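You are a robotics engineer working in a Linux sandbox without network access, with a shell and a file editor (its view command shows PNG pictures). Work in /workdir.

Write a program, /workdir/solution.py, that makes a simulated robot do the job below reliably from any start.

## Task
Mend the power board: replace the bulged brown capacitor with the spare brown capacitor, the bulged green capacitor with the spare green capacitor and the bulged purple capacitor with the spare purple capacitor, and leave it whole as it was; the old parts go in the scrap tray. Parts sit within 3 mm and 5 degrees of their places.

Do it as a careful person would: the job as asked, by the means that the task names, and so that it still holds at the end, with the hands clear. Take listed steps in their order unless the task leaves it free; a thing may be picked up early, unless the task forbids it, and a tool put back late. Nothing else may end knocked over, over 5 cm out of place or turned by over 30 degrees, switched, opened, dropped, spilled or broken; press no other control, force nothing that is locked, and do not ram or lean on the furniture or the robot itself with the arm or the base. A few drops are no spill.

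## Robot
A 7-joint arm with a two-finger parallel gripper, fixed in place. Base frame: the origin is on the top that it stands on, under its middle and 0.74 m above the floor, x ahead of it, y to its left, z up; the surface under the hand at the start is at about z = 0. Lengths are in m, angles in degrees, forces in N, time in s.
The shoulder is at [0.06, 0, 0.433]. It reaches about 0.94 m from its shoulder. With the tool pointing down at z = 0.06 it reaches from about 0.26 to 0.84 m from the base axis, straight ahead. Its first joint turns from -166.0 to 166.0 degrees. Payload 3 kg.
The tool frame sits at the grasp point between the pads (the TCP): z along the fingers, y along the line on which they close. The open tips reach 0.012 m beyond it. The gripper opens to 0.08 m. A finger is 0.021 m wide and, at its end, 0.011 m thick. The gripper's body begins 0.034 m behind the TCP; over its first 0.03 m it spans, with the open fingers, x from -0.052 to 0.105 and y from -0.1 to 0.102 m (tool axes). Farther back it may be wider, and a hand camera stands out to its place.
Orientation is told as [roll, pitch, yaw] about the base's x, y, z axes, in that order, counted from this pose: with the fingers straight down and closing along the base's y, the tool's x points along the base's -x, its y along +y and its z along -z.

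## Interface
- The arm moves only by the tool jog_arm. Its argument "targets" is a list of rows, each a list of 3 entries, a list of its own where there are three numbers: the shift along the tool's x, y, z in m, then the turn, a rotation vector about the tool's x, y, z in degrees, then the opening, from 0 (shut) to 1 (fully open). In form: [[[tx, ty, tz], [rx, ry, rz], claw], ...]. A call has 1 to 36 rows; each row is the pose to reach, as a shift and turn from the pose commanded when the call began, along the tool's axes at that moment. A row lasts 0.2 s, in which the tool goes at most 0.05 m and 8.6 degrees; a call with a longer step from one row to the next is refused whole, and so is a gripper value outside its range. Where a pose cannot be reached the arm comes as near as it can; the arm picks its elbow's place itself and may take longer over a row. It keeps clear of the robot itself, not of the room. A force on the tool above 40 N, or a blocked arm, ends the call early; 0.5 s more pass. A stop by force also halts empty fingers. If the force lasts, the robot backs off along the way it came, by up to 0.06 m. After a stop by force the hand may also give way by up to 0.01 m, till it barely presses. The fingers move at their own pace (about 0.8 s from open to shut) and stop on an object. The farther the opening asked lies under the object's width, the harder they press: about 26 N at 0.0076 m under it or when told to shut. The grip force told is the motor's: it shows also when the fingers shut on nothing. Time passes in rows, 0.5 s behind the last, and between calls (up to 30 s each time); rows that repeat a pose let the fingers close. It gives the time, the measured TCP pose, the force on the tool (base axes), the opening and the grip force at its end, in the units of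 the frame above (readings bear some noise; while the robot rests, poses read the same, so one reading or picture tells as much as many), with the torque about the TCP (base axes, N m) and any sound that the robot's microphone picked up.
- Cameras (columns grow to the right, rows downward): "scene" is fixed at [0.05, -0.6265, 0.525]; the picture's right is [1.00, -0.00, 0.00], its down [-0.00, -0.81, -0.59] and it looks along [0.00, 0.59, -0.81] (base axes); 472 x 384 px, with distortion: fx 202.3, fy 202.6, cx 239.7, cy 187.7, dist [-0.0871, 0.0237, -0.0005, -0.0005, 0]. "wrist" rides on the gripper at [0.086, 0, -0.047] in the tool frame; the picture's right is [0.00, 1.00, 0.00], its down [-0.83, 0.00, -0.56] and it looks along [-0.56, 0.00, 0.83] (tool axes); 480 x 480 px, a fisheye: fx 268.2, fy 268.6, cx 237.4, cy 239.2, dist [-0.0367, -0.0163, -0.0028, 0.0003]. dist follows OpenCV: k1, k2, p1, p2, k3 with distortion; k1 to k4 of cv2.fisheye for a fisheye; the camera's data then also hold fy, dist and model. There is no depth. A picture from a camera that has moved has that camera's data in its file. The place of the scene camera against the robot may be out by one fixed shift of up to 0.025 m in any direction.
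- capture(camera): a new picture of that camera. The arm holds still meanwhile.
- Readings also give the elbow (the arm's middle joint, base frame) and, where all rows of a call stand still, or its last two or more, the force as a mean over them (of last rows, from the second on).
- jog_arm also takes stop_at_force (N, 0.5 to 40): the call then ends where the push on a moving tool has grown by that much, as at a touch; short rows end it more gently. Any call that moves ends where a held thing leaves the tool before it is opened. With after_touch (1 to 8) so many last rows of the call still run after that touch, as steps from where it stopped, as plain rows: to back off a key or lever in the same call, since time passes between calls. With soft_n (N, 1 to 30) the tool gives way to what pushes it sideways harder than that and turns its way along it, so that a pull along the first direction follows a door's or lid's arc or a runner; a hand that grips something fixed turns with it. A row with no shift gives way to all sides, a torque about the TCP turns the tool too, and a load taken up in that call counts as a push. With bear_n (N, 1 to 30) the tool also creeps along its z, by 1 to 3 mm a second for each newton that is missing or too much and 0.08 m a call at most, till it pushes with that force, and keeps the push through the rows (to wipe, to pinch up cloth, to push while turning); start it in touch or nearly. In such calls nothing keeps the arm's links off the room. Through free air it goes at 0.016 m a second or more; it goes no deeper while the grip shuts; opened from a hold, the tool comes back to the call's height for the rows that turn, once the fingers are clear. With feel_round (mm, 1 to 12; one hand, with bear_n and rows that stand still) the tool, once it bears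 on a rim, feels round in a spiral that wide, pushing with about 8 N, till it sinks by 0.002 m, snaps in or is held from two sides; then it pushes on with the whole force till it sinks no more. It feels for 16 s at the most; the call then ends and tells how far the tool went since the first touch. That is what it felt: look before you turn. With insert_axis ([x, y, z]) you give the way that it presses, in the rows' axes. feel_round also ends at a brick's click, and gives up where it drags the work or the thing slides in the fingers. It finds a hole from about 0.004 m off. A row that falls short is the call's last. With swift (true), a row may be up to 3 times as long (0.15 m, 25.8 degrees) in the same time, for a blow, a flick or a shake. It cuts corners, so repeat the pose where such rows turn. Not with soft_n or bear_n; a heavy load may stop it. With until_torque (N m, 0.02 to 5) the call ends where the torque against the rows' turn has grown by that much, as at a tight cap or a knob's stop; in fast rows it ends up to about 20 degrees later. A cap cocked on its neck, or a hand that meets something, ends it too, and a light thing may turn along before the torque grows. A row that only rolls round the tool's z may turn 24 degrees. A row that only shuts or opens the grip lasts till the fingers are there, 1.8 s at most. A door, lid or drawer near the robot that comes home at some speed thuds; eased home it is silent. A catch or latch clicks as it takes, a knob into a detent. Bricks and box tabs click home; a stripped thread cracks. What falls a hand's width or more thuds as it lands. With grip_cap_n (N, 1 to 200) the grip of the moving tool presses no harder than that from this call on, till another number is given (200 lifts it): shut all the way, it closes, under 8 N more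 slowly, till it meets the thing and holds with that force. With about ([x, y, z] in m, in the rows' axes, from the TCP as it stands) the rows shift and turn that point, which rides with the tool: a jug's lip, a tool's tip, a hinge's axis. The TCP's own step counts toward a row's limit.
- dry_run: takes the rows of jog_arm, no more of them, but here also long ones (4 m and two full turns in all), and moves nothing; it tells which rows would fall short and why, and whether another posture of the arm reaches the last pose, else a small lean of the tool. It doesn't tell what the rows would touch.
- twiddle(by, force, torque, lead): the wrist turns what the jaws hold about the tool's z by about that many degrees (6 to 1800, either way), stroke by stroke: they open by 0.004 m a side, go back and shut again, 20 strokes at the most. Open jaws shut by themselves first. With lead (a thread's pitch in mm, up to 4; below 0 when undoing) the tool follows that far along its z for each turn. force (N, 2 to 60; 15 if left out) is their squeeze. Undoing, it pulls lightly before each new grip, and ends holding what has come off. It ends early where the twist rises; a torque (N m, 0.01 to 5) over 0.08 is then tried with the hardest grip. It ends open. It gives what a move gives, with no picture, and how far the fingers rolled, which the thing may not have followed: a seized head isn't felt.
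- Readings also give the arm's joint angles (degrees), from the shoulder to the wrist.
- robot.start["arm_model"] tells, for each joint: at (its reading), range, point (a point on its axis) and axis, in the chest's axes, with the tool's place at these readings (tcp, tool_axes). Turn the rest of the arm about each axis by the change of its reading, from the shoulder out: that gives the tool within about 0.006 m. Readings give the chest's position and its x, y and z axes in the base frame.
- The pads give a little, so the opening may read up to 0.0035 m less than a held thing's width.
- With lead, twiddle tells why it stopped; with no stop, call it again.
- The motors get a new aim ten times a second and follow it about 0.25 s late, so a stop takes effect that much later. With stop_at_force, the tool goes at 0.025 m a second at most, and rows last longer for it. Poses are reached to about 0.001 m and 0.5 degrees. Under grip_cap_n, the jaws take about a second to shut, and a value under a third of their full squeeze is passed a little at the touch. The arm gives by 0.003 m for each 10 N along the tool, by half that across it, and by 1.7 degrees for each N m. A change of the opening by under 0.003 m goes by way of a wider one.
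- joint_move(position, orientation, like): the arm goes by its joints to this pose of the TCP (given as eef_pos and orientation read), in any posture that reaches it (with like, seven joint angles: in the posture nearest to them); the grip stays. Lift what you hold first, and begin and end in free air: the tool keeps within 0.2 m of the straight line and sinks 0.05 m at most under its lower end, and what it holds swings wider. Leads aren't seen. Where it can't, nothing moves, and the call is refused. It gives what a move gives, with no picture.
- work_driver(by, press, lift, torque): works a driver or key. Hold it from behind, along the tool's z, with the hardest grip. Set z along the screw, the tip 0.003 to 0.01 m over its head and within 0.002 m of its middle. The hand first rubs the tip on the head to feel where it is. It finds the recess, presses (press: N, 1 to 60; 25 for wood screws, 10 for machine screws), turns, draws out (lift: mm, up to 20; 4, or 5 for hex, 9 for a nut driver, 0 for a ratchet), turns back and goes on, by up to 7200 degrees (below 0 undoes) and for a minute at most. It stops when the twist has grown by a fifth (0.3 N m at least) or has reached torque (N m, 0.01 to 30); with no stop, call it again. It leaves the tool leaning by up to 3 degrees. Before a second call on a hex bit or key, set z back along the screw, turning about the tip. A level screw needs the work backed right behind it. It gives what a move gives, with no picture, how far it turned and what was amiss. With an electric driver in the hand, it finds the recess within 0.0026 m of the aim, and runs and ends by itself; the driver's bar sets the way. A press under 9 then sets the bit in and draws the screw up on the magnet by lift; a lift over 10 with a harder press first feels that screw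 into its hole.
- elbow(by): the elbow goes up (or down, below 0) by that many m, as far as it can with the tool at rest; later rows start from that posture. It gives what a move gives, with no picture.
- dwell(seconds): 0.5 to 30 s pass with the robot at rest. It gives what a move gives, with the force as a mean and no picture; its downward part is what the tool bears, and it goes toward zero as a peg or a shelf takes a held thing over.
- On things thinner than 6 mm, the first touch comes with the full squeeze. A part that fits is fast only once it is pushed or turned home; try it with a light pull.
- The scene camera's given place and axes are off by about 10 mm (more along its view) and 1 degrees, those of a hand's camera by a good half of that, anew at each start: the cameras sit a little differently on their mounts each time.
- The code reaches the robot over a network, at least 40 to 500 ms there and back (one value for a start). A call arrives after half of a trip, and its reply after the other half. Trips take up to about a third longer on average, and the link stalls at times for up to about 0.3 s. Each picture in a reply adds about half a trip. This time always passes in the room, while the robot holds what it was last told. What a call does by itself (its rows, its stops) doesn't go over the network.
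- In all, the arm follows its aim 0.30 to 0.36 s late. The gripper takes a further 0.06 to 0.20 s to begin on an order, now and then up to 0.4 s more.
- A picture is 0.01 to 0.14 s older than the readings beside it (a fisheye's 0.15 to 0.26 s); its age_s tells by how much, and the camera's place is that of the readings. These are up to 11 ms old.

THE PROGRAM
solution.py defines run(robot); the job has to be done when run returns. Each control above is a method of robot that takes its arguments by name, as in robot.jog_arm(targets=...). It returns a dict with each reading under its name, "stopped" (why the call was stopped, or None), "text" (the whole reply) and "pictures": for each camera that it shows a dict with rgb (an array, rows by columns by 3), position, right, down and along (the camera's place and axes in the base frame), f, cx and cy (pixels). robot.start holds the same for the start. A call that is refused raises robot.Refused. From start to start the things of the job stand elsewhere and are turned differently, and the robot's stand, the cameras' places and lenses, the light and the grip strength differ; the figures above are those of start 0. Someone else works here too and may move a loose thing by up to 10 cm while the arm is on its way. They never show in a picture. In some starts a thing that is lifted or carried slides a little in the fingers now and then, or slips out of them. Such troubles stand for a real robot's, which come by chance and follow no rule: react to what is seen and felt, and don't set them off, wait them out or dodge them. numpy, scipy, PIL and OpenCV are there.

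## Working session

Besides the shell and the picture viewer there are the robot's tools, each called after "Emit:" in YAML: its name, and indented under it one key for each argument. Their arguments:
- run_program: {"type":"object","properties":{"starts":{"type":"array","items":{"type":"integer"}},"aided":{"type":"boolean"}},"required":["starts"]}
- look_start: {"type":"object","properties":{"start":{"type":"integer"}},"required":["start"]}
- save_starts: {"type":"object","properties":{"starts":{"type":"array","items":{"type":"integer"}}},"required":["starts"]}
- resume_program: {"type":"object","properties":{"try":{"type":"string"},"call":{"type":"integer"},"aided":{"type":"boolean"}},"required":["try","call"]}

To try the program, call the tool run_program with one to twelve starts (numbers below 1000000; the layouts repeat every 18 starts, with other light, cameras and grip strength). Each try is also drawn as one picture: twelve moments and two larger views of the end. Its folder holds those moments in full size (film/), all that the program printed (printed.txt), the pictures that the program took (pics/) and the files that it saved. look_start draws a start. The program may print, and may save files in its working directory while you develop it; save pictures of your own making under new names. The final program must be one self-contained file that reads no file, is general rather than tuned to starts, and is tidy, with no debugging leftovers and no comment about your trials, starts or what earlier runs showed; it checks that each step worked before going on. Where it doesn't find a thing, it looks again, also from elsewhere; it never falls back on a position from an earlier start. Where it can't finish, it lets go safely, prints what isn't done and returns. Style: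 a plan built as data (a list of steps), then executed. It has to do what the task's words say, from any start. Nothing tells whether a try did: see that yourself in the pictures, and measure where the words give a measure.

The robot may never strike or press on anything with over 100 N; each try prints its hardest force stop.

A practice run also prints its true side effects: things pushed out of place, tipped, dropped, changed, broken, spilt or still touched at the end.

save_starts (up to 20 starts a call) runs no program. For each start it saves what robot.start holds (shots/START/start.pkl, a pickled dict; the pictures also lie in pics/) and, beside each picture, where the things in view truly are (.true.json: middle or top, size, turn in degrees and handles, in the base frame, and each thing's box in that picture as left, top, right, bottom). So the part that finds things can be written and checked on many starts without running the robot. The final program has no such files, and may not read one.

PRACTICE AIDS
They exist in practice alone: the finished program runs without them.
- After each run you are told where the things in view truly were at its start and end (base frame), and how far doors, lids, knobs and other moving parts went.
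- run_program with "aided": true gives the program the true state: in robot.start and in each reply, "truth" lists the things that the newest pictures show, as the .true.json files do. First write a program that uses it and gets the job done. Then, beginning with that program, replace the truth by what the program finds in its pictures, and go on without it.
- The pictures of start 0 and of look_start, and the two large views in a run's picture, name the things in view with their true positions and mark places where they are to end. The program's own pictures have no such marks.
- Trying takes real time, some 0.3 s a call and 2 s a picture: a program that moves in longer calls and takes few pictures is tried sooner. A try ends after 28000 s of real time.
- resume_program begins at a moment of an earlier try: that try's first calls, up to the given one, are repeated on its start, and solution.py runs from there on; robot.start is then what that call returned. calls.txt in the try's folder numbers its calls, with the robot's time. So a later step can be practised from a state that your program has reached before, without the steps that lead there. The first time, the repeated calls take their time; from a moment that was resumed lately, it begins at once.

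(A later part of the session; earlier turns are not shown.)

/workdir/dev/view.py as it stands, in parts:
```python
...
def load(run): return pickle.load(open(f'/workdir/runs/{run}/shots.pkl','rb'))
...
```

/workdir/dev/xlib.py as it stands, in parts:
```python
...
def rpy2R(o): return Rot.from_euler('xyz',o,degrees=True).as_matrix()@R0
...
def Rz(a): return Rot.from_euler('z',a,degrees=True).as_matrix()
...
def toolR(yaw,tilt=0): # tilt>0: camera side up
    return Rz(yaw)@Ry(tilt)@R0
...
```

View /workdir/v/a.png

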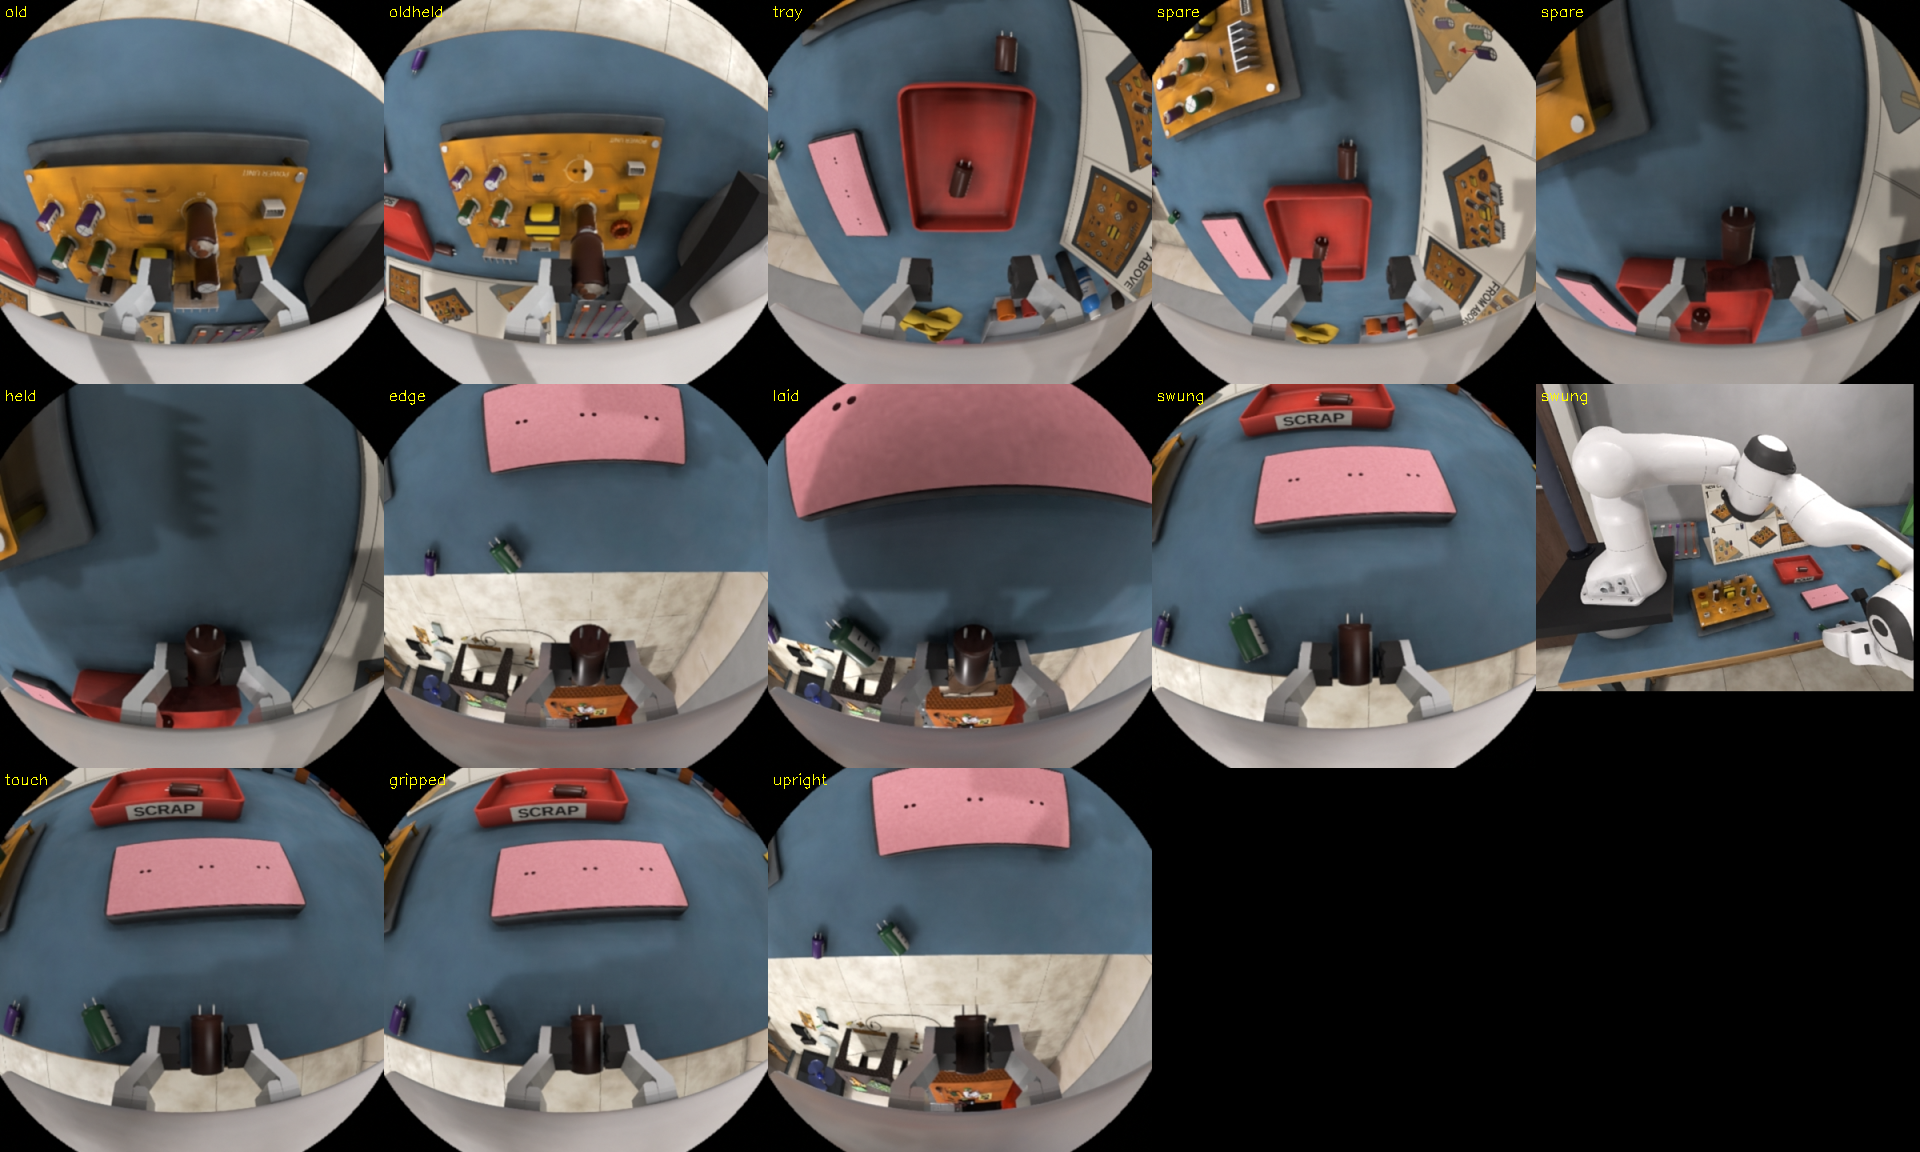

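```bash
cd /workdir/dev; cat > kin0.py <<'E'
import numpy as np,pickle,json,glob
from scipy.spatial.transform import Rotation as Rot
from xlib import *
np.set_printoptions(precision=3,suppress=True,linewidth=170)
def start(s): return pickle.load(open(f'/workdir/shots/{s}/start.pkl','rb'))
def things(s):
    T={}
    for f in glob.glob(f'/workdir/shots/{s}/pics/*.true.json'):
        for t in json.load(open(f))['things']: T[t['name']]=t
    return T
def rod(a,t):
    K=np.array([[0,-a[2],a[1]],[a[2],0,-a[0]],[-a[1],a[0],0]]); return np.eye(3)+np.sin(t)*K+(1-np.cos(t))*K@K
class Kin:
    def __init__(s,st):
        m=st['arm_model']; C=np.array(st['chest axes']).T; c=np.array(st['chest position'])
        s.at=np.array(m['at']); s.lo,s.hi=np.array(m['range']).T; s.P=np.array(m['point'])@C.T+c; s.A=np.array(m['axis'])@C.T; s.A/=np.linalg.norm(s.A,axis=1)[:,None]
        s.p=C@m['tcp']+c; s.R=C@np.array(m['tool_axes']).T
    def fk(s,q):
        R=np.eye(3); t=np.zeros(3); P=[];A=[]
        for i in range(7):
            p=R@s.P[i]+t; a=R@s.A[i]; P.append(p); A.append(a); Q=rod(a,np.radians(q[i]-s.at[i])); R=Q@R; t=Q@(t-p)+p
        return R@s.p+t,R@s.R,np.array(P),np.array(A)
    def ik(s,q,p,R,n=30):
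        q=np.array(q,float)
        for k in range(n):
            pp,RR,P,A=s.fk(q); e=np.r_[p-pp,0.2*Rot.from_matrix(R@RR.T).as_rotvec()]
            if np.linalg.norm(e)<1e-4: return q,True
            J=np.vstack([np.cross(A,pp-P).T,0.2*A.T]); free=np.ones(7,bool)
            for it in range(3):
                Jf=J*free; d=np.degrees(Jf.T@np.linalg.solve(Jf@Jf.T+1e-5*np.eye(6),e)); bad=((q>=s.hi)&(d>0))|((q<=s.lo)&(d<0))
                if not bad.any(): break
                free&=~bad
            d*=min(1,20/max(abs(d).max(),1e-9)); q=np.clip(q+d,s.lo,s.hi)
        return q,False
if __name__=='__main__':
  for s in range(18):
    st=start(s); K=Kin(st); p,R,P,A=K.fk(st['joint angles']); T=things(s)
    b=T['dead power board']; c=np.array(b['centre'])+Rz(b['yaw'])@[-0.03,-0.036,0]; r=np.hypot(c[0]-0.06,c[1]); az=np.degrees(np.arctan2(c[1],c[0]-0.06))
    zs=[z for z in np.arange(0.04,0.3,0.005) if K.ik([az,10,0,165,0,-10,az],np.array([c[0],c[1],z]),toolR(0),8)[0][3]<173]
    print(s,'fkerr',((p-st['eef_pos'])*1000).round(1),Rot.from_matrix(R@rpy2R(st['orientation']).T).as_rotvec(degrees=True).round(1),'sock',c[:2],'r',r.round(3),'az',az.round(),'zmax',max(zs).round(3) if zs else None,st['chest position'],st['arm_model']['at'][:3])
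  p,R,P,A=K.fk(np.zeros(7)); print(p,R,P,A,sep='\n')
E
python3 kin0.py
```

```text
0 fkerr [ 0.4 -0.2  0.1] [-0.  0.  0.] sock [ 0.095 -0.281] r 0.283 az -83.0 zmax 0.125 [0.0001, -0.0002, 0.433] [-51.3, 1.6, -0.21]
1 fkerr [-0.2 -0.1  0. ] [-0. -0. -0.] sock [0.262 0.084] r 0.219 az 23.0 zmax 0.14 [-0.0001, -0.0001, 0.4331] [75.99, 8.69, 1.5]
2 fkerr [-0.1  0.4  0.3] [-0. -0.  0.] sock [ 0.264 -0.027] r 0.206 az -8.0 zmax 0.14 [-0.0001, 0.0002, 0.4329] [14.62, -10.35, 2.05]
3 fkerr [ 0.2  0.2 -0.2] [0. 0. 0.] sock [ 0.186 -0.186] r 0.225 az -56.0 zmax 0.145 [0.0, -0.0, 0.433] [-57.07, -2.61, -0.15]
4 fkerr [ 0.4 -0.3  0.3] [ 0.  -0.1 -0.1] sock [ 0.279 -0.086] r 0.235 az -21.0 zmax 0.145 [-0.0001, -0.0001, 0.4328] [13.34, 4.73, 0.29]
5 fkerr [ 0.1 -0.2 -0.1] [-0.  0. -0.] sock [0.255 0.087] r 0.214 az 24.0 zmax 0.14 [-0.0001, -0.0002, 0.4329] [-36.51, -11.0, -0.22]
6 fkerr [ 0.3 -0.3  0.5] [ 0.  -0.1 -0.1] sock [0.287 0.099] r 0.247 az 24.0 zmax 0.15 [-0.0, -0.0001, 0.4331] [15.13, -13.16, 1.79]
7 fkerr [-0.3  0.   0.4] [-0.  -0.   0.1] sock [ 0.261 -0.008] r 0.201 az -2.0 zmax 0.135 [-0.0001, -0.0001, 0.4331] [24.85, -9.17, 3.22]
8 fkerr [-0.5  0.1 -0.2] [ 0.   0.  -0.1] sock [ 0.305 -0.023] r 0.246 az -5.0 zmax 0.145 [-0.0001, -0.0002, 0.4329] [4.1, -15.28, -18.03]
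9 fkerr [0.2 0.  0.1] [ 0. -0. -0.] sock [0.268 0.054] r 0.215 az 15.0 zmax 0.14 [0.0001, -0.0001, 0.4331] [-31.27, -2.59, -0.23]
10 fkerr [-0.7  0.1 -0.1] [0. 0. 0.] sock [ 0.307 -0.016] r 0.247 az -4.0 zmax 0.15 [0.0001, -0.0001, 0.4329] [37.08, 4.74, 0.97]
11 fkerr [ 0.2  0.2 -0.3] [ 0.  0. -0.] sock [0.277 0.082] r 0.232 az 21.0 zmax 0.145 [-0.0, -0.0001, 0.433] [12.14, 4.15, 0.25]
12 fkerr [ 0.  -0.1 -0.4] [-0.  0. -0.] sock [ 0.234 -0.135] r 0.22 az -38.0 zmax 0.14 [0.0002, -0.0001, 0.4329] [-53.58, -7.2, -0.01]
13 fkerr [-0.1 -0.1 -0.3] [0. 0. 0.] sock [0.263 0.127] r 0.24 az 32.0 zmax 0.145 [0.0, -0.0001, 0.4331] [0.2, -17.7, -0.1]
14 fkerr [ 0.3 -0.  -0.3] [ 0.  0. -0.] sock [ 0.268 -0.044] r 0.213 az -12.0 zmax 0.14 [0.0, -0.0001, 0.4329] [23.77, -8.44, -38.66]
15 fkerr [-0.   0.1  0.2] [ 0.  0. -0.] sock [ 0.272 -0.076] r 0.225 az -20.0 zmax 0.145 [0.0001, -0.0, 0.4329] [1.88, -9.36, 1.72]
16 fkerr [ 0.2 -0.2  0.1] [-0.  0. -0.] sock [0.309 0.027] r 0.25 az 6.0 zmax 0.145 [0.0002, -0.0, 0.4331] [20.27, -0.45, 1.05]
17 fkerr [ 0.  -0.1  0.5] [-0. -0. -0.] sock [ 0.171 -0.181] r 0.213 az -59.0 zmax 0.14 [0.0, -0.0, 0.4332] [-7.4, -9.95, 0.1]
[-0.028 -0.     1.34 ]
[[ 1. -0. -0.]
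 [ 0.  1. -0.]
 [ 0.  0.  1.]]
[[ 0.06   0.     0.433]
 [ 0.06   0.     0.433]
 [ 0.06  -0.     0.749]
 [ 0.142 -0.     0.749]
 [ 0.06  -0.     1.133]
 [ 0.06  -0.     1.133]
 [-0.028 -0.     1.24 ]]
[[ 0.  0.  1.]
 [-0.  1.  0.]
 [-0.  0.  1.]
 [-0.  1.  0.]
 [-0.  0.  1.]
 [-0.  1.  0.]
 [-0. -0.  1.]]
```

```bash
cd /workdir/dev; cat > t.py <<'E'
from kin0 import *
K=Kin(start(4))
for q4 in (150,160,165,170,174):
    p,R,P,A=K.fk([0,0,0,q4,0,0,0]); print(q4,np.linalg.norm(P[4]-P[0]))
rng=np.random.default_rng(0)
for r in (0.2,0.215,0.235):
  for z in (0.055,0.07,0.09,0.12,0.16):
    sol=[]
    for k in range(150):
        q,ok=K.ik(rng.uniform(K.lo,K.hi),np.array([0.06+r,0,z]),toolR(0),60)
        if ok and q[1]>-20 and abs(q[2])<100: sol.append(q)
    sol.sort(key=lambda q:abs(q[4]))
    print(r,z,len(sol),*[q.round() for q in sol[:1]+sol[len(sol)//2:len(sol)//2+1]+sol[-1:]])
E
python3 t.py
```

```text
150 0.3468244444423023
160 0.2918348928732282
165 0.26372184935094395
170 0.23534436949018891
174 0.21255218315710636
0.2 0.055 48 [ 90.  53. -43. 165. 127.  43. -75.] [-123.   81.   43.  170. -135.   74.   50.] [ -11.   33.    3.  153. -164.    6. -204.]
0.2 0.07 35 [ 89.  48. -46. 167. 124.  39. -76.] [  39.   30.  -17.  160.  137.   12. -114.] [ -10.   30.    2.  154. -164.    4. -204.]
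0.2 0.09 45 [ 94.  44. -51. 170. 119.  38. -73.] [-111.   61.   54.  172. -122.   56.   61.] [  -8.   25.    1.  156. -164.    1. -203.]
0.2 0.12 36 [ 96.  32. -58. 173. 111.  29. -72.] [ 78.  23. -47. 171. 113.  18. -80.] [  -4.   19.   -3.  158. -163.   -3. -203.]
0.2 0.16 57 [-61.  20.  80. 174.  97. -20. -79.] [  55.   15.  -76.  173. -104.  -15.   85.] [  13.   10.  -20.  160. -161.  -11. -206.]
0.215 0.055 48 [ -8.  38.  10. 174.  11. -32. -10.] [ -33.   34.   13.  155. -139.   11.  117.] [   9.   33.   -2.  151.  164.    4. -157.]
0.215 0.07 53 [ 26.  38. -30. 174. -35. -33.  32.] [-118.   78.   50.  170. -128.   71.   54.] [  -8.   30.    1.  152. -164.    2. -203.]
0.215 0.09 49 [-37.  37.  43. 174.  49. -33. -44.] [  45.   26.  -21.  162.  125.   11. -100.] [   6.   26.    0.  153.  164.   -0. -158.]
0.215 0.12 48 [ 49.  34. -59. 174. -68. -31.  59.] [113.  56. -64. 174. 111.  53. -60.] [  -2.   20.   -4.  156. -164.   -5. -202.]
0.215 0.16 36 [ 64.  32. -79. 171. -93. -32.  81.] [-52.  18.  71. 169. 108. -17. -91.] [ -11.   12.   16.  157.  164.  -12. -159.]
0.235 0.055 41 [  0.  36.  -0. 172.  -1. -28.   1.] [-125.   93.   46.  167. -134.   84.   46.] [   7.   34.   -1.  147.  164.    2. -157.]
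0.235 0.07 54 [  7.  32.  -9. 173. -11. -25.  10.] [  36.   31.  -15.  156.  128.   10. -105.] [   6.   31.    0.  149.  164.   -0. -158.]
0.235 0.09 48 [ 23.  29. -30. 174. -37. -23.  30.] [-120.   83.   55.  170. -123.   77.   51.] [  -4.   27.   -2.  150. -164.   -3. -201.]
0.235 0.12 46 [-31.  21.  44. 174.  58. -17. -45.] [ 14.  17.   5. 162. 115.  -2. -96.] [   0.   21.   -6.  152. -164.   -7. -201.]
0.235 0.16 15 [-62.  34.  76. 167.  97. -33. -87.] [  15.   14.  -21.  154. -159.  -14. -207.] [  11.   14.  -16.  154. -164.  -14. -200.]
```

```bash
cd /workdir/dev; cat > s1_base.py <<'E'
"""Mend the power board: swap its three bulged capacitors for the spares.

Lengths are in metres, angles in degrees, forces in newtons.  A pose is a pair
(position, axes) in the base frame, with the axes as the columns of a matrix.
"""
from dataclasses import dataclass, field, replace

import cv2
import numpy as np
from scipy import ndimage
from scipy.optimize import least_squares, minimize
from scipy.spatial.transform import Rotation


class Setback(Exception):
    """A step did not work out."""


# --------------------------------------------------------------------------- geometry

UP = np.array([0.0, 0.0, 1.0])
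TOOL_DOWN = np.diag([-1.0, 1.0, -1.0])


def turn(axis, angle):
    return Rotation.from_euler(axis, angle, degrees=True).as_matrix()


def turn_vector(matrix):
    return Rotation.from_matrix(matrix).as_rotvec(degrees=True)


def turn_by(vector):
    return Rotation.from_rotvec(vector, degrees=True).as_matrix()


def level(heading):
    """The level unit vector with this heading."""
    return np.array([np.cos(np.radians(heading)), np.sin(np.radians(heading)), 0.0])


def heading_of(vector):
    return float(np.degrees(np.arctan2(vector[1], vector[0])))


def wrap(angle, period=360.0):
    return (angle + period / 2) % period - period / 2


def at_height(point, z):
    return np.array([point[0], point[1], z])


def hand_axes(heading, tilt=0.0):
    """Tool axes with the camera towards `heading` and the fingers tilted from straight down towards it."""
    return turn("z", heading + 180) @ turn("y", tilt) @ TOOL_DOWN


def axes_from_angles(angles):
    return turn("xyz", angles) @ TOOL_DOWN


def angles_from_axes(axes):
    m = axes @ TOOL_DOWN
    yaw = np.arctan2(m[1, 0], m[0, 0])
    rest = turn("z", -np.degrees(yaw)) @ m
    return np.degrees([np.arctan2(-rest[1, 2], rest[1, 1]), np.arctan2(-rest[2, 0], rest[0, 0]), yaw])


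def between(start, end, step, turn_step=7.0):
    """Poses on the straight way from one pose (left out) to another."""
    shift, twist = end[0] - start[0], turn_vector(start[1].T @ end[1])
    count = max(1, int(np.ceil(max(np.linalg.norm(shift) / step, np.linalg.norm(twist) / turn_step))))
    return [(start[0] + shift * k / count, start[1] @ turn_by(twist * k / count)) for k in range(1, count + 1)]


def lattice(*ranges):
    return np.stack(np.meshgrid(*ranges, indexing="ij"), -1)


@dataclass
class Block:
    """An upright box, or with `rounding` equal to its half sizes an upright cylinder."""
    centre: np.ndarray
    heading: float
    half: tuple
    top: float
    bottom: float = -1.0
    rounding: float = 0.0

    def local(self, points):
        return (points[..., :2] - self.centre[:2]) @ turn("z", self.heading)[:2, :2]

    def world(self, points):
        return points @ turn("z", self.heading).T + at_height(self.centre, self.top)

    def distance_in_plan(self, points):
        out = np.abs(self.local(points)) - self.half + self.rounding
        return np.linalg.norm(np.maximum(out, 0), axis=-1) + np.minimum(out.max(-1), 0) - self.rounding

    def distance(self, points):
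        plan = self.distance_in_plan(points)
        rise = np.maximum(points[..., 2] - self.top, self.bottom - points[..., 2])
        return np.hypot(np.maximum(plan, 0), np.maximum(rise, 0)) + np.minimum(np.maximum(plan, rise), 0)


E
cat > s2_motion.py <<'E'
# --------------------------------------------------------------------------- the arm

FULL_OPENING = 0.08
FINGER_TIP = 0.012
FINGER_HALF_WIDTH = 0.0105
ROBOT_STAND = [
    Block(np.array([0.0, 0.05]), 0.0, (0.152, 0.177), 0.101),
    Block(np.array([0.02, 0.0]), 0.0, (0.115, 0.095), 0.24, rounding=0.07),
    Block(np.array([0.06, 0.0]), 0.0, (0.075, 0.075), 0.5, rounding=0.075),
]


def spheres(xs, ys, zs, radius):
    centres = lattice(xs, ys, zs).reshape(-1, 3)
    return np.column_stack([centres, np.full(len(centres), radius)])


HAND = np.vstack([
    spheres([-0.012, 0.012], np.linspace(-0.092, 0.092, 15), [-0.044], 0.012),
    spheres([0.0], np.linspace(-0.074, 0.074, 7), [-0.072], 0.034),
    spheres([-0.037], [-0.015, 0.015], [-0.077, -0.1], 0.02),
    spheres([0.094], [0.0], [-0.057], 0.023),
    spheres([0.07], [0.0], [-0.082], 0.016),
    spheres([0.045], [0.0], [-0.1], 0.02),
    spheres([0.0], [0.0], [-0.125], 0.06),
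    spheres([0.0], [0.0], [-0.18, -0.24], 0.07),
])


def fingers(opening):
    """Points on the two fingers, in the tool frame."""
    across = np.linspace(-FINGER_HALF_WIDTH, FINGER_HALF_WIDTH, 5)
    return np.vstack([spheres(across, side * (opening / 2 + np.array([0.0, 0.5, 1.0]) * thickness), [z], 0.0)
                      for z, thickness in ((FINGER_TIP, 0.011), (0.002, 0.0135), (-0.01, 0.02), (-0.024, 0.027))
                      for side in (-1, 1)])


class Kinematics:
    """The arm's geometry; every method works on many postures at once."""

    def __init__(self, start):
        model, chest, origin = start["arm_model"], np.array(start["chest axes"]).T, np.array(start["chest position"])
        self.reference = np.array(model["at"])
        self.low, self.high = np.array(model["range"]).T
        self.points = np.array(model["point"]) @ chest.T + origin
        self.axes = np.array(model["axis"]) @ chest.T
        self.axes /= np.linalg.norm(self.axes, axis=1, keepdims=True)
        self.tcp = chest @ model["tcp"] + origin
        self.tool = Rotation.from_matrix(chest @ np.array(model["tool_axes"]).T).as_matrix()

    def forward(self, postures):
        """TCP, tool axes, joint points and joint axes."""
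        rotation, shift = np.tile(np.eye(3), (len(postures), 1, 1)), np.zeros((len(postures), 3))
        points, axes = [], []
        for point, axis, angle in zip(self.points, self.axes, (postures - self.reference).T):
            points.append(rotation @ point + shift)
            axes.append(rotation @ axis)
            rotation = rotation @ turn_by(angle[:, None] * axis)
            shift = points[-1] - rotation @ point
        return rotation @ self.tcp + shift, rotation @ self.tool, np.stack(points, 1), np.stack(axes, 1)

    def pose(self, posture):
        tcp, tool = self.forward(posture[None])[:2]
        return tcp[0], tool[0]

    def solve(self, postures, pose, rounds, centring=0.0):
        """Bring the postures to the pose by least joint motion; also tell which of them got there."""
        for done in range(rounds + 1):
            tcp, tool, points, axes = self.forward(postures)
            error = np.hstack([pose[0] - tcp, 0.2 * np.radians(turn_vector(pose[1] @ tool.transpose(0, 2, 1)))])
            if done == rounds:
                return postures, np.linalg.norm(error, axis=1) < 5e-4
            rates = np.concatenate([np.cross(axes, tcp[:, None] - points), 0.2 * axes], 2)
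            inverse = rates @ np.linalg.inv(rates.transpose(0, 2, 1) @ rates + 2e-5 * np.eye(6))
            push = np.maximum(self.low + 20 - postures, 0) - np.maximum(postures - self.high + 20, 0)
            push = np.radians(push) * (centring if done < rounds - 4 else 0.0)
            error -= np.einsum("njk,nj->nk", rates, push)
            change = np.degrees(np.einsum("njk,nk->nj", inverse, error) + push)
            change *= 25 / np.maximum(np.abs(change).max(1, keepdims=True), 25)
            postures = np.clip(postures + change, self.low, self.high)

    def postures_for(self, pose, present):
        """A spread of postures that reach the pose."""
        bearing = heading_of(pose[0] - self.points[0])
        seeds = [[bearing - swivel, 25, swivel, 130, forearm, 25, hand]
                 for swivel in (-30, 0, 30) for forearm in range(-150, 151, 50) for hand in (-160, -80, 0, 80)]
        postures, reached = self.solve(np.vstack([present, seeds]), pose, 24, centring=0.3)
        postures = postures[reached & (np.abs(postures[:, 2]) < 100)]
        return postures[np.unique(np.round(postures / 12), axis=0, return_index=True)[1]]

    def strain(self, postures):
        """How awkward each posture is: joints near their ends, the elbow low or to the side."""
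        room = np.minimum(postures - self.low, self.high - postures)
        elbow = self.forward(postures)[2][:, 3]
        swivel = np.abs(postures[:, 2]) / 60 + np.maximum(0.55 - elbow[:, 2], 0) * 10
        return (np.maximum(1 - room / 20, 0) ** 2).sum(1) * 3 + swivel + np.where(room.min(1) < 2.5, np.inf, 0)

    def body(self, postures, carried):
        """Sphere centres and radii of the hand, of the tool-frame spheres `carried`, and of wrist and forearm."""
        tcp, tool, points, _ = self.forward(postures)
        riding = np.vstack([HAND, carried])
        share = np.linspace(0, 1, 5)[:, None]
        forearm = points[:, None, 4] * (1 - share) + points[:, None, 3] * share
        centres = np.concatenate([tcp[:, None] + riding[:, :3] @ tool.transpose(0, 2, 1), forearm], 1)
        return centres, np.concatenate([riding[:, 3], [0.09, 0.09, 0.075, 0.075, 0.09]])


class Arm:
    """Moves the robot.  `bench.distance(points)` tells how far points are from what stands about."""

    def __init__(self, robot, bench):
        self.robot, self.bench = robot, bench
        self.kinematics = Kinematics(robot.start)
        self.random = np.random.default_rng(0)
        self.load = np.zeros((0, 4))
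        self.read(robot.start)
        self.jaws = min(self.opening, FULL_OPENING)

    def read(self, reply):
        self.position, self.axes = np.array(reply["eef_pos"]), axes_from_angles(reply["orientation"])
        self.posture, self.opening = np.array(reply["joint angles"]), reply["opening"]
        self.force = np.array(reply.get("mean force", reply["contact_force"]))
        self.stopped, self.heard = bool(reply["stopped"]), str(reply.get("heard") or "")

    @property
    def pose(self):
        return self.position, self.axes

    # ---- planning

    def gaps(self, postures, opening=None):
        """Least distance to anything for each posture: of hand and arm, and of the fingers with their load."""
        carried = np.vstack([fingers(self.opening if opening is None else opening), self.load])
        centres, radii = self.kinematics.body(postures, carried)
        gap = self.bench.distance(centres) - radii
        for block in ROBOT_STAND:
            gap[:, :-3] = np.minimum(gap[:, :-3], block.distance(centres[:, :-3]) - radii[:-3])
        front = np.zeros(len(radii), bool)
        front[len(HAND):len(HAND) + len(carried)] = True
        return gap[:, ~front].min(1), gap[:, front].min(1)

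    def options(self, way, opening=None, margin=0.004):
        """Postures, with their costs and best first, from which the tool can be jogged along a list of poses."""
        starts = self.kinematics.postures_for(way[0], self.posture)
        if not len(starts):
            return []
        postures, worst = starts, self.kinematics.strain(starts)
        body, front = self.gaps(starts, opening)
        worst[front < 0.006] = np.inf
        for start, end in zip(way, way[1:]):
            for pose in between(start, end, 0.015):
                postures, reached = self.kinematics.solve(postures, pose, 3)
                worst = np.maximum(worst, np.where(reached, self.kinematics.strain(postures), np.inf))
                body = np.minimum(body, self.gaps(postures, opening)[0])
        cost = worst + np.abs(starts - self.posture).max(1) / 150 + np.maximum(1 - body / 0.025, 0) * 2
        cost[body < margin] = np.inf
        return [(cost[k], starts[k]) for k in np.argsort(cost) if np.isfinite(cost[k])]

    def route_gap(self, route):
        """The least clearance along straight joint motions, with less asked close to the two ends."""
        postures = np.vstack([np.linspace(a, b, int(np.abs(b - a).max() / 3) + 2) for a, b in zip(route, route[1:])])
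        gap = np.minimum(*self.gaps(postures))
        from_start, from_end = (np.abs(postures - end).max(1) for end in (route[0], route[-1]))
        wanted = np.minimum(0.02, np.minimum(0.7 * gap[0] + from_start * 3e-4, 0.7 * gap[-1] + from_end * 3e-4))
        return (gap - wanted + 1e-3).min()

    def raised(self, posture, rise):
        position, axes = self.kinematics.pose(posture)
        outward = level(heading_of(position)) * rise * self.random.uniform(0, 0.6)
        return self.kinematics.solve(posture[None], (position + rise * UP + outward, axes), 8)[0][0]

    def route_to(self, goal, direct):
        routes = [[self.posture, goal]] if direct else []
        for rise in np.linspace(0.03, 0.3, 12):
            first, last = self.raised(self.posture, rise), self.raised(goal, rise)
            middle = self.raised((first + last) / 2 + self.random.normal(0, rise * 40, 7), rise / 2)
            routes += [[self.posture, self.raised((self.posture + goal) / 2, rise), goal],
                       [self.posture, first, last, goal], [self.posture, first, middle, last, goal]]
        return next((route for route in routes if self.route_gap(route) > 0), None)

    # ---- moving

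    def travel(self, goal, pose):
        """Go through free air to the posture that holds the pose; tell whether the arm got there."""
        for attempt in range(3):
            route = self.route_to(goal, direct=attempt == 0)
            if route is None:
                return False
            stops = [stop for a, b in zip(route, route[1:])
                     for stop in np.linspace(a, b, int(np.abs(b - a).max() / 70) + 2)[1:]]
            for stop in stops:
                position, axes = pose if stop is stops[-1] else self.kinematics.pose(stop)
                try:
                    self.read(self.robot.joint_move(position=position.tolist(), like=stop.tolist(),
                                                    orientation=angles_from_axes(axes).tolist()))
                except self.robot.Refused:
                    break
                if self.stopped:
                    raise Setback("the arm was stopped on its way")
                if stop is not stops[-1] and np.abs(self.posture - stop).max() > 10:
                    break
            else:
                return True
        return False

    def rows(self, poses):
        return [[(self.axes.T @ (position - self.position)).tolist(), turn_vector(self.axes.T @ axes).tolist(),
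                 self.jaws / FULL_OPENING] for position, axes in poses]

    def can_follow(self, poses):
        answer = self.robot.dry_run(targets=self.rows(poses))
        return not answer.get("would fall short")

    def reach(self, ways, opening=None, margin=0.004):
        """Go to the start of the best of several (penalty, list of poses); return that one's index."""
        ranked = sorted((cost + penalty, index, rank, posture) for index, (penalty, way) in enumerate(ways)
                        for rank, (cost, posture) in enumerate(self.options(way, opening, margin)[:3]))
        for _, index, _, posture in ranked[:8]:
            way = ways[index][1]
            if self.travel(posture, way[0]) and (len(way) == 1 or self.can_follow(way[1:])):
                return index
        raise Setback("the arm finds no clear way there")

    def jog(self, position, axes=None, step=0.03, **options):
        """Move the tool straight to a pose; tell whether it got there unhindered."""
        goal = (np.asarray(position, float), self.axes if axes is None else axes)
        while True:
            poses = between(self.pose, goal, step)
            self.read(self.robot.jog_arm(targets=self.rows(poses[:36]), **options))
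            if self.stopped or len(poses) <= 36:
                return not self.stopped and np.linalg.norm(self.position - goal[0]) < 0.005

    def set_jaws(self, opening, **options):
        self.jaws = min(opening, FULL_OPENING)
        self.read(self.robot.jog_arm(targets=self.rows([self.pose]), **options))

    def rest(self):
        self.read(self.robot.dwell(seconds=0.5))


E
cat > dbg.py <<'E'
import pickle as _pk, time as _tm
np.set_printoptions(precision=3, suppress=True, linewidth=170)
class Rec:
    def __init__(s, r): s.r=r; s.start=r.start; s.Refused=r.Refused; s.log=[('start',{},r.start)]; s.last=r.start
    def __getattr__(s, n):
        def f(**k):
            try: o=getattr(s.r,n)(**k)
            except s.r.Refused as e:
                s.log.append((n,k,'REFUSED '+str(e))); print(f'   [{len(s.log)-1}] REFUSED',n,str(e)[:200]); raise
            s.log.append((n,k,o))
            if 'eef_pos' in o: s.last=o
            if n=='dry_run' and 'would fall' in o['text']: print(f'   [{len(s.log)-1}] dry',o['text'][:250])
            if n=='joint_move' and np.abs(np.array(o['joint angles'])-k['like']).max()>3: print(f'   [{len(s.log)-1}] posture differs',np.round(k['like']),o['joint angles'])
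            if o.get('stopped') and 'as was asked' not in o['stopped']: print(f'   [{len(s.log)-1}] stopped',o['stopped'][:200])
            return o
        return f
    def save(s): _pk.dump(s.log,open('log.pkl','wb'))
def truth(o):
    t=o.get('truth') or []
    return {x['name']:x for x in t}
E
cat > e11.py <<'E'
class TB:
    def __init__(s,T,edge,th):
        b=T['dead power board']; l=T.get('repair leaflet')
        s.B=[Block(turn('z',th)@np.array([0.5,edge+0.4,0]),th,(1.0,0.4),0.0),Block(np.array(b['centre']),b['yaw'],(0.112,0.082),0.062),Block(turn('z',th)@np.array([0.6,edge+0.6,0]),th,(0.4,0.2),0.28)]
    def distance(s,P): return np.min([b.distance(P) for b in s.B],0)
def run(robot):
    robot=Rec(robot)
    try: go(robot)
    finally: robot.save()
def go(robot):
    T=truth(robot.start); e=-0.213
    a=Arm(robot,TB(T,e,0))
    def rep(tag,n=None,goal=None):
        x=truth(robot.last).get(n); o=robot.last
        print(f'[{len(robot.log)-1}] t{o["t"]}',tag,(a.position*1000).round(1),o['orientation'],'F',a.force,'op',a.opening,a.heard,'STOP' if a.stopped else '',(x['centre'],x['yaw'],x['tilt']) if x else '',a.posture.round(), '' if goal is None else f'err {((a.position-goal[0])*1000).round(1)} {turn_vector(a.axes@goal[1].T).round(1)}')
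    def shot(): robot.capture(camera='wrist')
    a.jog(a.position+0.1*UP); a.set_jaws(0.03)
    by=T['dead power board']['yaw']; o=np.array(T['bulged brown capacitor']['centre'])
    t0=_tm.time()
    ways=[(0,[(at_height(o,0.1),hand_axes(h)),(at_height(o,0.058),hand_axes(h))]) for h in by+np.arange(0,360,45)]
    for _,w in ways:
        op=a.options(w); print(len(op),[(round(c,2),q.round()) for c,q in op[:2]])
    print('time',_tm.time()-t0)
    w=ways[a.reach(ways)][1]; rep('hover',goal=w[0]); shot()
    a.jog(*w[1],step=0.01,stop_at_force=5); rep('down',goal=w[1]); a.set_jaws(0); rep('grip','bulged brown capacitor')
    a.jog(a.position+0.045*UP,step=0.008); rep('pull','bulged brown capacitor'); shot()
    t=np.array(T['scrap']['top']); ways=[(0,[(at_height(t,0.1),hand_axes(h)),(at_height(t,0.03),hand_axes(h))]) for h in np.arange(0,360,90)]
    a.load=spheres([0],[0],[0.025],0.01)
    w=ways[a.reach(ways)][1]; rep('tray',goal=w[0]); a.jog(*w[1],step=0.01,stop_at_force=3); a.set_jaws(0.03); a.load=a.load[:0]; a.jog(*w[0])
    n='spare brown capacitor'; s=T[n]; c=np.array(s['centre']); d=s['yaw']-90; g=c-level(d)*0.003; R=hand_axes(d)
    w=[(at_height(g,0.06),R),(at_height(g,0.0155),R)]; a.reach([(0,w)]); rep('over',goal=w[0]); shot(); a.jog(*w[1],step=0.01,stop_at_force=5); a.set_jaws(0); rep('grip',n,w[1]); a.jog(*w[0])
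    q=np.array([0.62,e+0.006+0.016,0.0155]); R=hand_axes(90); q2=q+[0,-0.012,0]
    w=[(at_height(q,0.06),R),(q,R),(at_height(q,0.02),R),(at_height(q2,0.02),hand_axes(90,45)),(at_height(q2,0.02),hand_axes(90,90)),(at_height(q2,0.0115),hand_axes(90,90))]
    op=a.options(w,margin=0.002); print(len(op),[(round(c,2),q.round()) for c,q in op[:4]])
    a.reach([(0,w)],margin=0.002); rep('edge',goal=w[0]); a.jog(*w[1],step=0.01,stop_at_force=3); a.set_jaws(0.025); rep('laid',n,w[1])
    for k in (2,3,4): a.jog(*w[k]); rep('swing',n,w[k]); shot()
    robot.capture(camera='scene')
    a.jog(at_height(q2,0.006),w[4][1],step=0.004,stop_at_force=3); rep('touch',n); a.rest(); rep('touch',n)
    a.jog(a.position+0.002*UP); rep('up',n); shot(); a.set_jaws(0); rep('grip',n); shot()
    a.jog(a.position+0.06*UP); a.jog(a.position+[0,0.03,0],R); rep('upright',n); shot()
E
cat s1_base.py s2_motion.py dbg.py e11.py > ../solution.py
```

```text
(no output)
```

Emit:
run_program:
  starts: [4]
  aided: true

```text
start 4: the program crashed; ended at 35 s after 18 calls; force stops 0; side effects: none; picture: runs/013_start4/film.png
truly, at the start (base frame, m): dead power board middle [0.304, -0.046, 0.031], turned 8.0 degrees; spare brown capacitor middle [0.464, 0.087, 0.009], turned -92.0 degrees; spare green capacitor middle [0.538, -0.181, 0.008], turned -151.0 degrees; spare purple capacitor middle [0.458, -0.186, 0.006], turned 157.0 degrees; bulged brown capacitor middle [0.279, -0.085, 0.045], turned 8.0 degrees; bulged green capacitor middle [0.349, -0.038, 0.041], turned 8.0 degrees; bulged purple capacitor middle [0.388, -0.071, 0.039], turned 8.0 degrees; scrap top [0.569, 0.054, 0.004], turned -1.0 degrees; repair leaflet middle [0.478, 0.262, 0.133], turned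 8.0 degrees; scrap tray middle [0.569, 0.054, 0.014], turned -1.0 degrees; dust blower middle [0.735, 0.213, 0.059], turned 180.0 degrees; dusting brush middle [0.73, 0.283, 0.065], turned 180.0 degrees; spares tray middle [0.603, -0.078, 0.007], turned 4.0 degrees; swab tube middle [0.805, 0.213, 0.047], turned 0.0 degrees; screen spray middle [0.8, 0.283, 0.062], turned 0.0 degrees; orange plug middle [0.216, 0.228, 0.009], turned 0.0 degrees
truly, at the end (base frame, m): dead power board middle [0.304, -0.046, 0.031], turned 8.0 degrees; spare brown capacitor middle [0.464, 0.087, 0.009], turned -92.0 degrees; spare green capacitor middle [0.538, -0.181, 0.008], turned -151.0 degrees; spare purple capacitor middle [0.458, -0.186, 0.006], turned 157.0 degrees; bulged brown capacitor middle [0.567, 0.07, 0.013], turned -143.0 degrees; bulged green capacitor middle [0.349, -0.038, 0.041], turned 8.0 degrees; bulged purple capacitor middle [0.388, -0.071, 0.039], turned 8.0 degrees; scrap top [0.569, 0.054, 0.004], turned -1.0 degrees; scrap tray middle [0.569, 0.054, 0.014], turned -1.0 degrees; spares tray middle [0.603, -0.078, 0.007], turned 4.0 degrees; repair leaflet middle [0.478, 0.262, 0.133], turned 8.0 degrees; dust blower middle [0.735, 0.213, 0.059], turned 180.0 degrees; swab tube middle [0.805, 0.213, 0.047], turned 0.0 degrees; screen spray middle [0.8, 0.283, 0.062], turned 0.0 degrees; yellow screen cloth middle [0.949, -0.049, 0.019]; orange plug middle [0.216, 0.228, 0.009], turned 0.0 degrees
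np.float64(1.93), array([ -42.,   23.,    3.,  158., -126.,    2.,   79.]))]
16 [(np.float64(1.01), array([ -34.,   23.,   -2.,  156., -135.,   -1.,   46.])), (np.float64(1.02), array([ -38.,   23.,    0.,  157., -130.,    0.,   39.]))]
15 [(np.float64(1.23), array([ -35.,   23.,   -1.,  156., -133.,   -1.,   -1.])), (np.float64(1.24), array([ -40.,   23.,    1.,  157., -129.,    1.,   -8.]))]
22 [(np.float64(1.01), array([ -8.,  24.,   2., 156., 136.,  -1.,  75.])), (np.float64(1.01), array([ -4.,  23.,  -0., 157., 130.,   0.,  83.]))]
time 0.8286523818969727
   [4] posture differs [  -8.   23.    2.  156.  135.   -1. -104.] [-3.5, 23.0, -1.0, 157.3, 129.7, 0.7, -97.2]
[5] t10.8 hover [278.6 -85.1 100. ] [0.2, -0.1, -36.9] F [0.2 0.1 0.3] op 0.0302    [ -4.  23.  -1. 157. 130.   1. -97.] err [-0.4 -0.1  0. ] [ 0.1 -0.2  0.1]
[7] t14.1 down [279.2 -85.1  58. ] [-0.3, -0.2, -37.0] F [-0.7 -0.4 -0.2] op 0.0302    [   6.   33.  -10.  153.  137.    7. -102.] err [ 0.2 -0.1  0. ] [-0.4  0.  -0. ]
[8] t15.8 grip [279.1 -85.1  57.9] [-0.3, -0.2, -37.0] F [-0.08 -0.15  0.15] op 0.017   ([0.279, -0.085, 0.045], 8.0, 1) [   6.   33.  -10.  153.  137.    7. -102.] 
[9] t18.0 pull [279.4 -84.3 102.9] [-0.3, -0.2, -37.0] F [-0.2  0.  -0.9] op 0.017 pop  ([0.279, -0.084, 0.09], 8.0, 1) [ -4.  23.  -0. 157. 130.  -0. -98.] 
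   [13] posture differs [   6.   29.   -0.  130.    0.   21. -174.] [3.6, 29.4, 2.0, 130.3, -2.8, 20.1, -172.1]
   [14] posture differs [   6.   33.   -0.  132.    0.   16. -174.] [3.7, 32.7, 1.8, 131.6, -3.6, 15.6, -171.3]
[15] t27.9 tray [569.1  54.2 100.2] [0.0, 0.1, -179.9] F [ 0.6 -0.4 -0.2] op 0.0169    [   4.   33.    2.  132.   -4.   16. -171.] err [0.1 0.2 0.2] [ 0.  -0.1  0.1]
Traceback (most recent call last):
  File "solution.py", line 374, in run
    try: go(robot)
         ~~^^^^^^^
  File "solution.py", line 397, in go
    w=[(at_height(g,0.06),R),(at_height(g,0.0155),R)]; a.reach([(0,w)]); rep('over',goal=w[0]); shot(); a.jog(*w[1],step=0.01,stop_at_force=5); a.set_jaws(0); rep('grip',n,w[1]); a.jog(*w[0])
                                                       ~~~~~~~^^^^^^^^^
  File "solution.py", line 328, in reach
    raise Setback("the arm finds no clear way there")
<run_path>.Setback: the arm finds no clear way there
```

```bash
cd /workdir/dev; sed -i 's/edge+0.6,0/edge+0.66,0/' e11.py; cat s1_base.py s2_motion.py dbg.py e11.py > ../solution.py; python3 - <<'E'
from kin0 import *
for s in range(18):
    T=things(s); 
    if 'repair leaflet' in T: print(s,T['repair leaflet']); 
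E
```

```text
0 {'name': 'repair leaflet', 'centre': [0.417, -0.479, 0.133], 'size': [0.42, 0.193, 0.265], 'yaw': -80.0, 'tilt': 0, 'foot_top_z': [0.0, 0.265], 'box': [309, 131, 486, 350]}
1 {'name': 'repair leaflet', 'centre': [0.169, 0.516, 0.133], 'size': [0.42, 0.193, 0.265], 'yaw': 40.0, 'tilt': 0, 'foot_top_z': [0.0, 0.265], 'box': [212, 77, 298, 149]}
2 {'name': 'repair leaflet', 'centre': [0.472, 0.301, 0.133], 'size': [0.42, 0.193, 0.265], 'yaw': -5.0, 'tilt': 0, 'foot_top_z': [0.0, 0.265], 'box': [239, 168, 316, 226]}
3 {'name': 'repair leaflet', 'centre': [0.505, -0.105, 0.133], 'size': [0.42, 0.193, 0.265], 'yaw': -49.0, 'tilt': 0, 'foot_top_z': [0.0, 0.265], 'box': [254, 99, 371, 228]}
4 {'name': 'repair leaflet', 'centre': [0.478, 0.262, 0.133], 'size': [0.42, 0.193, 0.265], 'yaw': 8.0, 'tilt': 0, 'foot_top_z': [0.0, 0.265], 'box': [207, 114, 343, 227]}
6 {'name': 'repair leaflet', 'centre': [0.483, 0.385, 0.133], 'size': [0.42, 0.193, 0.265], 'yaw': 4.0, 'tilt': 0, 'foot_top_z': [0.0, 0.265], 'box': [280, 166, 392, 252]}
7 {'name': 'repair leaflet', 'centre': [0.472, 0.282, 0.133], 'size': [0.42, 0.193, 0.265], 'yaw': 6.0, 'tilt': 0, 'foot_top_z': [0.0, 0.265], 'box': [190, 189, 295, 275]}
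10 {'name': 'repair leaflet', 'centre': [0.482, 0.296, 0.133], 'size': [0.42, 0.193, 0.265], 'yaw': -7.0, 'tilt': 0, 'foot_top_z': [0.0, 0.265], 'box': [113, 121, 249, 230]}
11 {'name': 'repair leaflet', 'centre': [0.471, 0.385, 0.133], 'size': [0.42, 0.193, 0.265], 'yaw': 1.0, 'tilt': 0, 'foot_top_z': [0.0, 0.265], 'box': [64, 52, 216, 168]}
15 {'name': 'repair leaflet', 'centre': [0.483, 0.292, 0.133], 'size': [0.42, 0.193, 0.265], 'yaw': -5.0, 'tilt': 0, 'foot_top_z': [0.0, 0.265], 'box': [206, 92, 318, 185]}
16 {'name': 'repair leaflet', 'centre': [0.475, 0.384, 0.133], 'size': [0.42, 0.193, 0.265], 'yaw': 6.0, 'tilt': 0, 'foot_top_z': [0.0, 0.265], 'box': [275, 122, 392, 209]}
17 {'name': 'repair leaflet', 'centre': [0.557, -0.123, 0.133], 'size': [0.42, 0.193, 0.265], 'yaw': -40.0, 'tilt': 0, 'foot_top_z': [0.0, 0.265], 'box': [277, 80, 446, 206]}
```

Emit:
run_program:
  starts: [4]
  aided: true

```text
start 4: the program crashed; ended at 48 s after 26 calls; force stops 0; side effects: rc new brown is still touched; picture: runs/014_start4/film.png
truly, at the start (base frame, m): dead power board middle [0.304, -0.046, 0.031], turned 8.0 degrees; spare brown capacitor middle [0.464, 0.087, 0.009], turned -92.0 degrees; spare green capacitor middle [0.538, -0.181, 0.008], turned -151.0 degrees; spare purple capacitor middle [0.458, -0.186, 0.006], turned 157.0 degrees; bulged brown capacitor middle [0.279, -0.085, 0.045], turned 8.0 degrees; bulged green capacitor middle [0.349, -0.038, 0.041], turned 8.0 degrees; bulged purple capacitor middle [0.388, -0.071, 0.039], turned 8.0 degrees; scrap top [0.569, 0.054, 0.004], turned -1.0 degrees; repair leaflet middle [0.478, 0.262, 0.133], turned 8.0 degrees; scrap tray middle [0.569, 0.054, 0.014], turned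 -1.0 degrees; dust blower middle [0.735, 0.213, 0.059], turned 180.0 degrees; dusting brush middle [0.73, 0.283, 0.065], turned 180.0 degrees; spares tray middle [0.603, -0.078, 0.007], turned 4.0 degrees; swab tube middle [0.805, 0.213, 0.047], turned 0.0 degrees; screen spray middle [0.8, 0.283, 0.062], turned 0.0 degrees; orange plug middle [0.216, 0.228, 0.009], turned 0.0 degrees
truly, at the end (base frame, m): dead power board middle [0.304, -0.046, 0.031], turned 8.0 degrees; spare brown capacitor middle [0.463, 0.088, 0.052], turned -92.0 degrees; spare green capacitor middle [0.538, -0.181, 0.008], turned -151.0 degrees; spare purple capacitor middle [0.458, -0.186, 0.006], turned 157.0 degrees; bulged brown capacitor middle [0.578, 0.037, 0.013], turned -133.0 degrees; bulged green capacitor middle [0.349, -0.038, 0.041], turned 8.0 degrees; bulged purple capacitor middle [0.388, -0.071, 0.039], turned 8.0 degrees; scrap top [0.569, 0.054, 0.004], turned -1.0 degrees; scrap tray middle [0.569, 0.054, 0.014], turned -1.0 degrees; repair leaflet middle [0.478, 0.263, 0.133], turned 7.0 degrees; spares tray middle [0.603, -0.078, 0.007], turned 4.0 degrees; orange plug middle [0.216, 0.228, 0.009], turned 0.0 degrees; dust blower middle [0.735, 0.213, 0.059], turned 180.0 degrees; dusting brush middle [0.73, 0.283, 0.065], turned 180.0 degrees; purple plug middle [0.146, 0.228, 0.009], turned 0.0 degrees; orange lead middle [0.216, 0.341, 0.006]
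3.,    1.,  157., -129.,    1.,   -8.]))]
22 [(np.float64(1.01), array([ -8.,  24.,   2., 156., 136.,  -1.,  75.])), (np.float64(1.01), array([ -4.,  23.,  -0., 157., 130.,   0.,  83.]))]
time 0.6595613956451416
   [3] posture differs [  3.   9.   1. 145.  67.  26. -45.] [6.9, 9.0, -3.2, 144.6, 67.8, 26.2, -45.4]
   [4] posture differs [  -8.   23.    2.  156.  135.   -1. -104.] [-3.8, 23.2, -0.6, 156.9, 130.4, 0.0, -97.6]
[5] t10.2 hover [278.5 -85.1 100. ] [-0.3, 0.0, -37.1] F [0.2 0.1 0.3] op 0.0302    [ -4.  23.  -1. 157. 130.   0. -98.] err [-0.5 -0.1  0. ] [-0.2  0.2 -0.1]
[7] t13.5 down [279.4 -85.1  58.2] [0.4, -0.1, -37.1] F [-0.7 -0.4 -0.2] op 0.0302    [   5.   33.   -9.  153.  136.    8. -102.] err [ 0.4 -0.1  0.2] [ 0.3 -0.3 -0.1]
[8] t15.2 grip [279.2 -85.3  58.2] [0.4, -0.1, -37.1] F [-0.22 -0.35  0.12] op 0.017   ([0.279, -0.085, 0.045], 8.0, 1) [   5.   33.   -9.  153.  136.    8. -102.] 
[9] t17.4 pull [279.4 -84.2 103.1] [0.4, -0.1, -37.1] F [-0.2  0.  -1. ] op 0.017 pop  ([0.279, -0.084, 0.09], 8.0, 1) [ -5.  22.   0. 158. 129.   0. -96.] 
   [13] posture differs [   6.   29.   -0.  130.    0.   21. -174.] [3.2, 29.4, 2.4, 130.1, -3.3, 20.4, -171.6]
   [14] posture differs [   6.   33.   -0.  132.    0.   16. -174.] [3.3, 32.8, 2.2, 131.5, -4.1, 15.6, -170.8]
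[15] t27.6 tray [569.2  54.4 100.2] [-0.1, 0.1, 179.8] F [-0.1 -0.3 -0.3] op 0.017    [   3.   33.    2.  132.   -4.   16. -171.] err [0.2 0.4 0.2] [ 0.1 -0.1 -0.2]
[22] t41.7 over [467.1  86.9  60.1] [0.0, 0.0, -2.0] F [-0.5  0.6  0.7] op 0.0298    [ 24.  34.  -4. 143.  42.   3. -19.] err [0.1 0.  0.1] [0. 0. 0.]
[25] t46.4 grip [467.2  87.   15.8] [0.5, 0.1, -2.0] F [ 0.11 -1.46  2.74] op 0.0167   ([0.464, 0.087, 0.009], -92.0, 90) [ 17.  43.   3. 139.  43.  -2. -22.] err [0.2 0.1 0.3] [ 0.5  0.1 -0. ]
0 []
Traceback (most recent call last):
  File "solution.py", line 374, in run
    try: go(robot)
         ~~^^^^^^^
  File "solution.py", line 401, in go
    a.reach([(0,w)],margin=0.002); rep('edge',goal=w[0]); a.jog(*w[1],step=0.01,stop_at_force=3); a.set_jaws(0.025); rep('laid',n,w[1])
    ~~~~~~~^^^^^^^^^^^^^^^^^^^^^^
  File "solution.py", line 328, in reach
    raise Setback("the arm finds no clear way there")
<run_path>.Setback: the arm finds no clear way there
```

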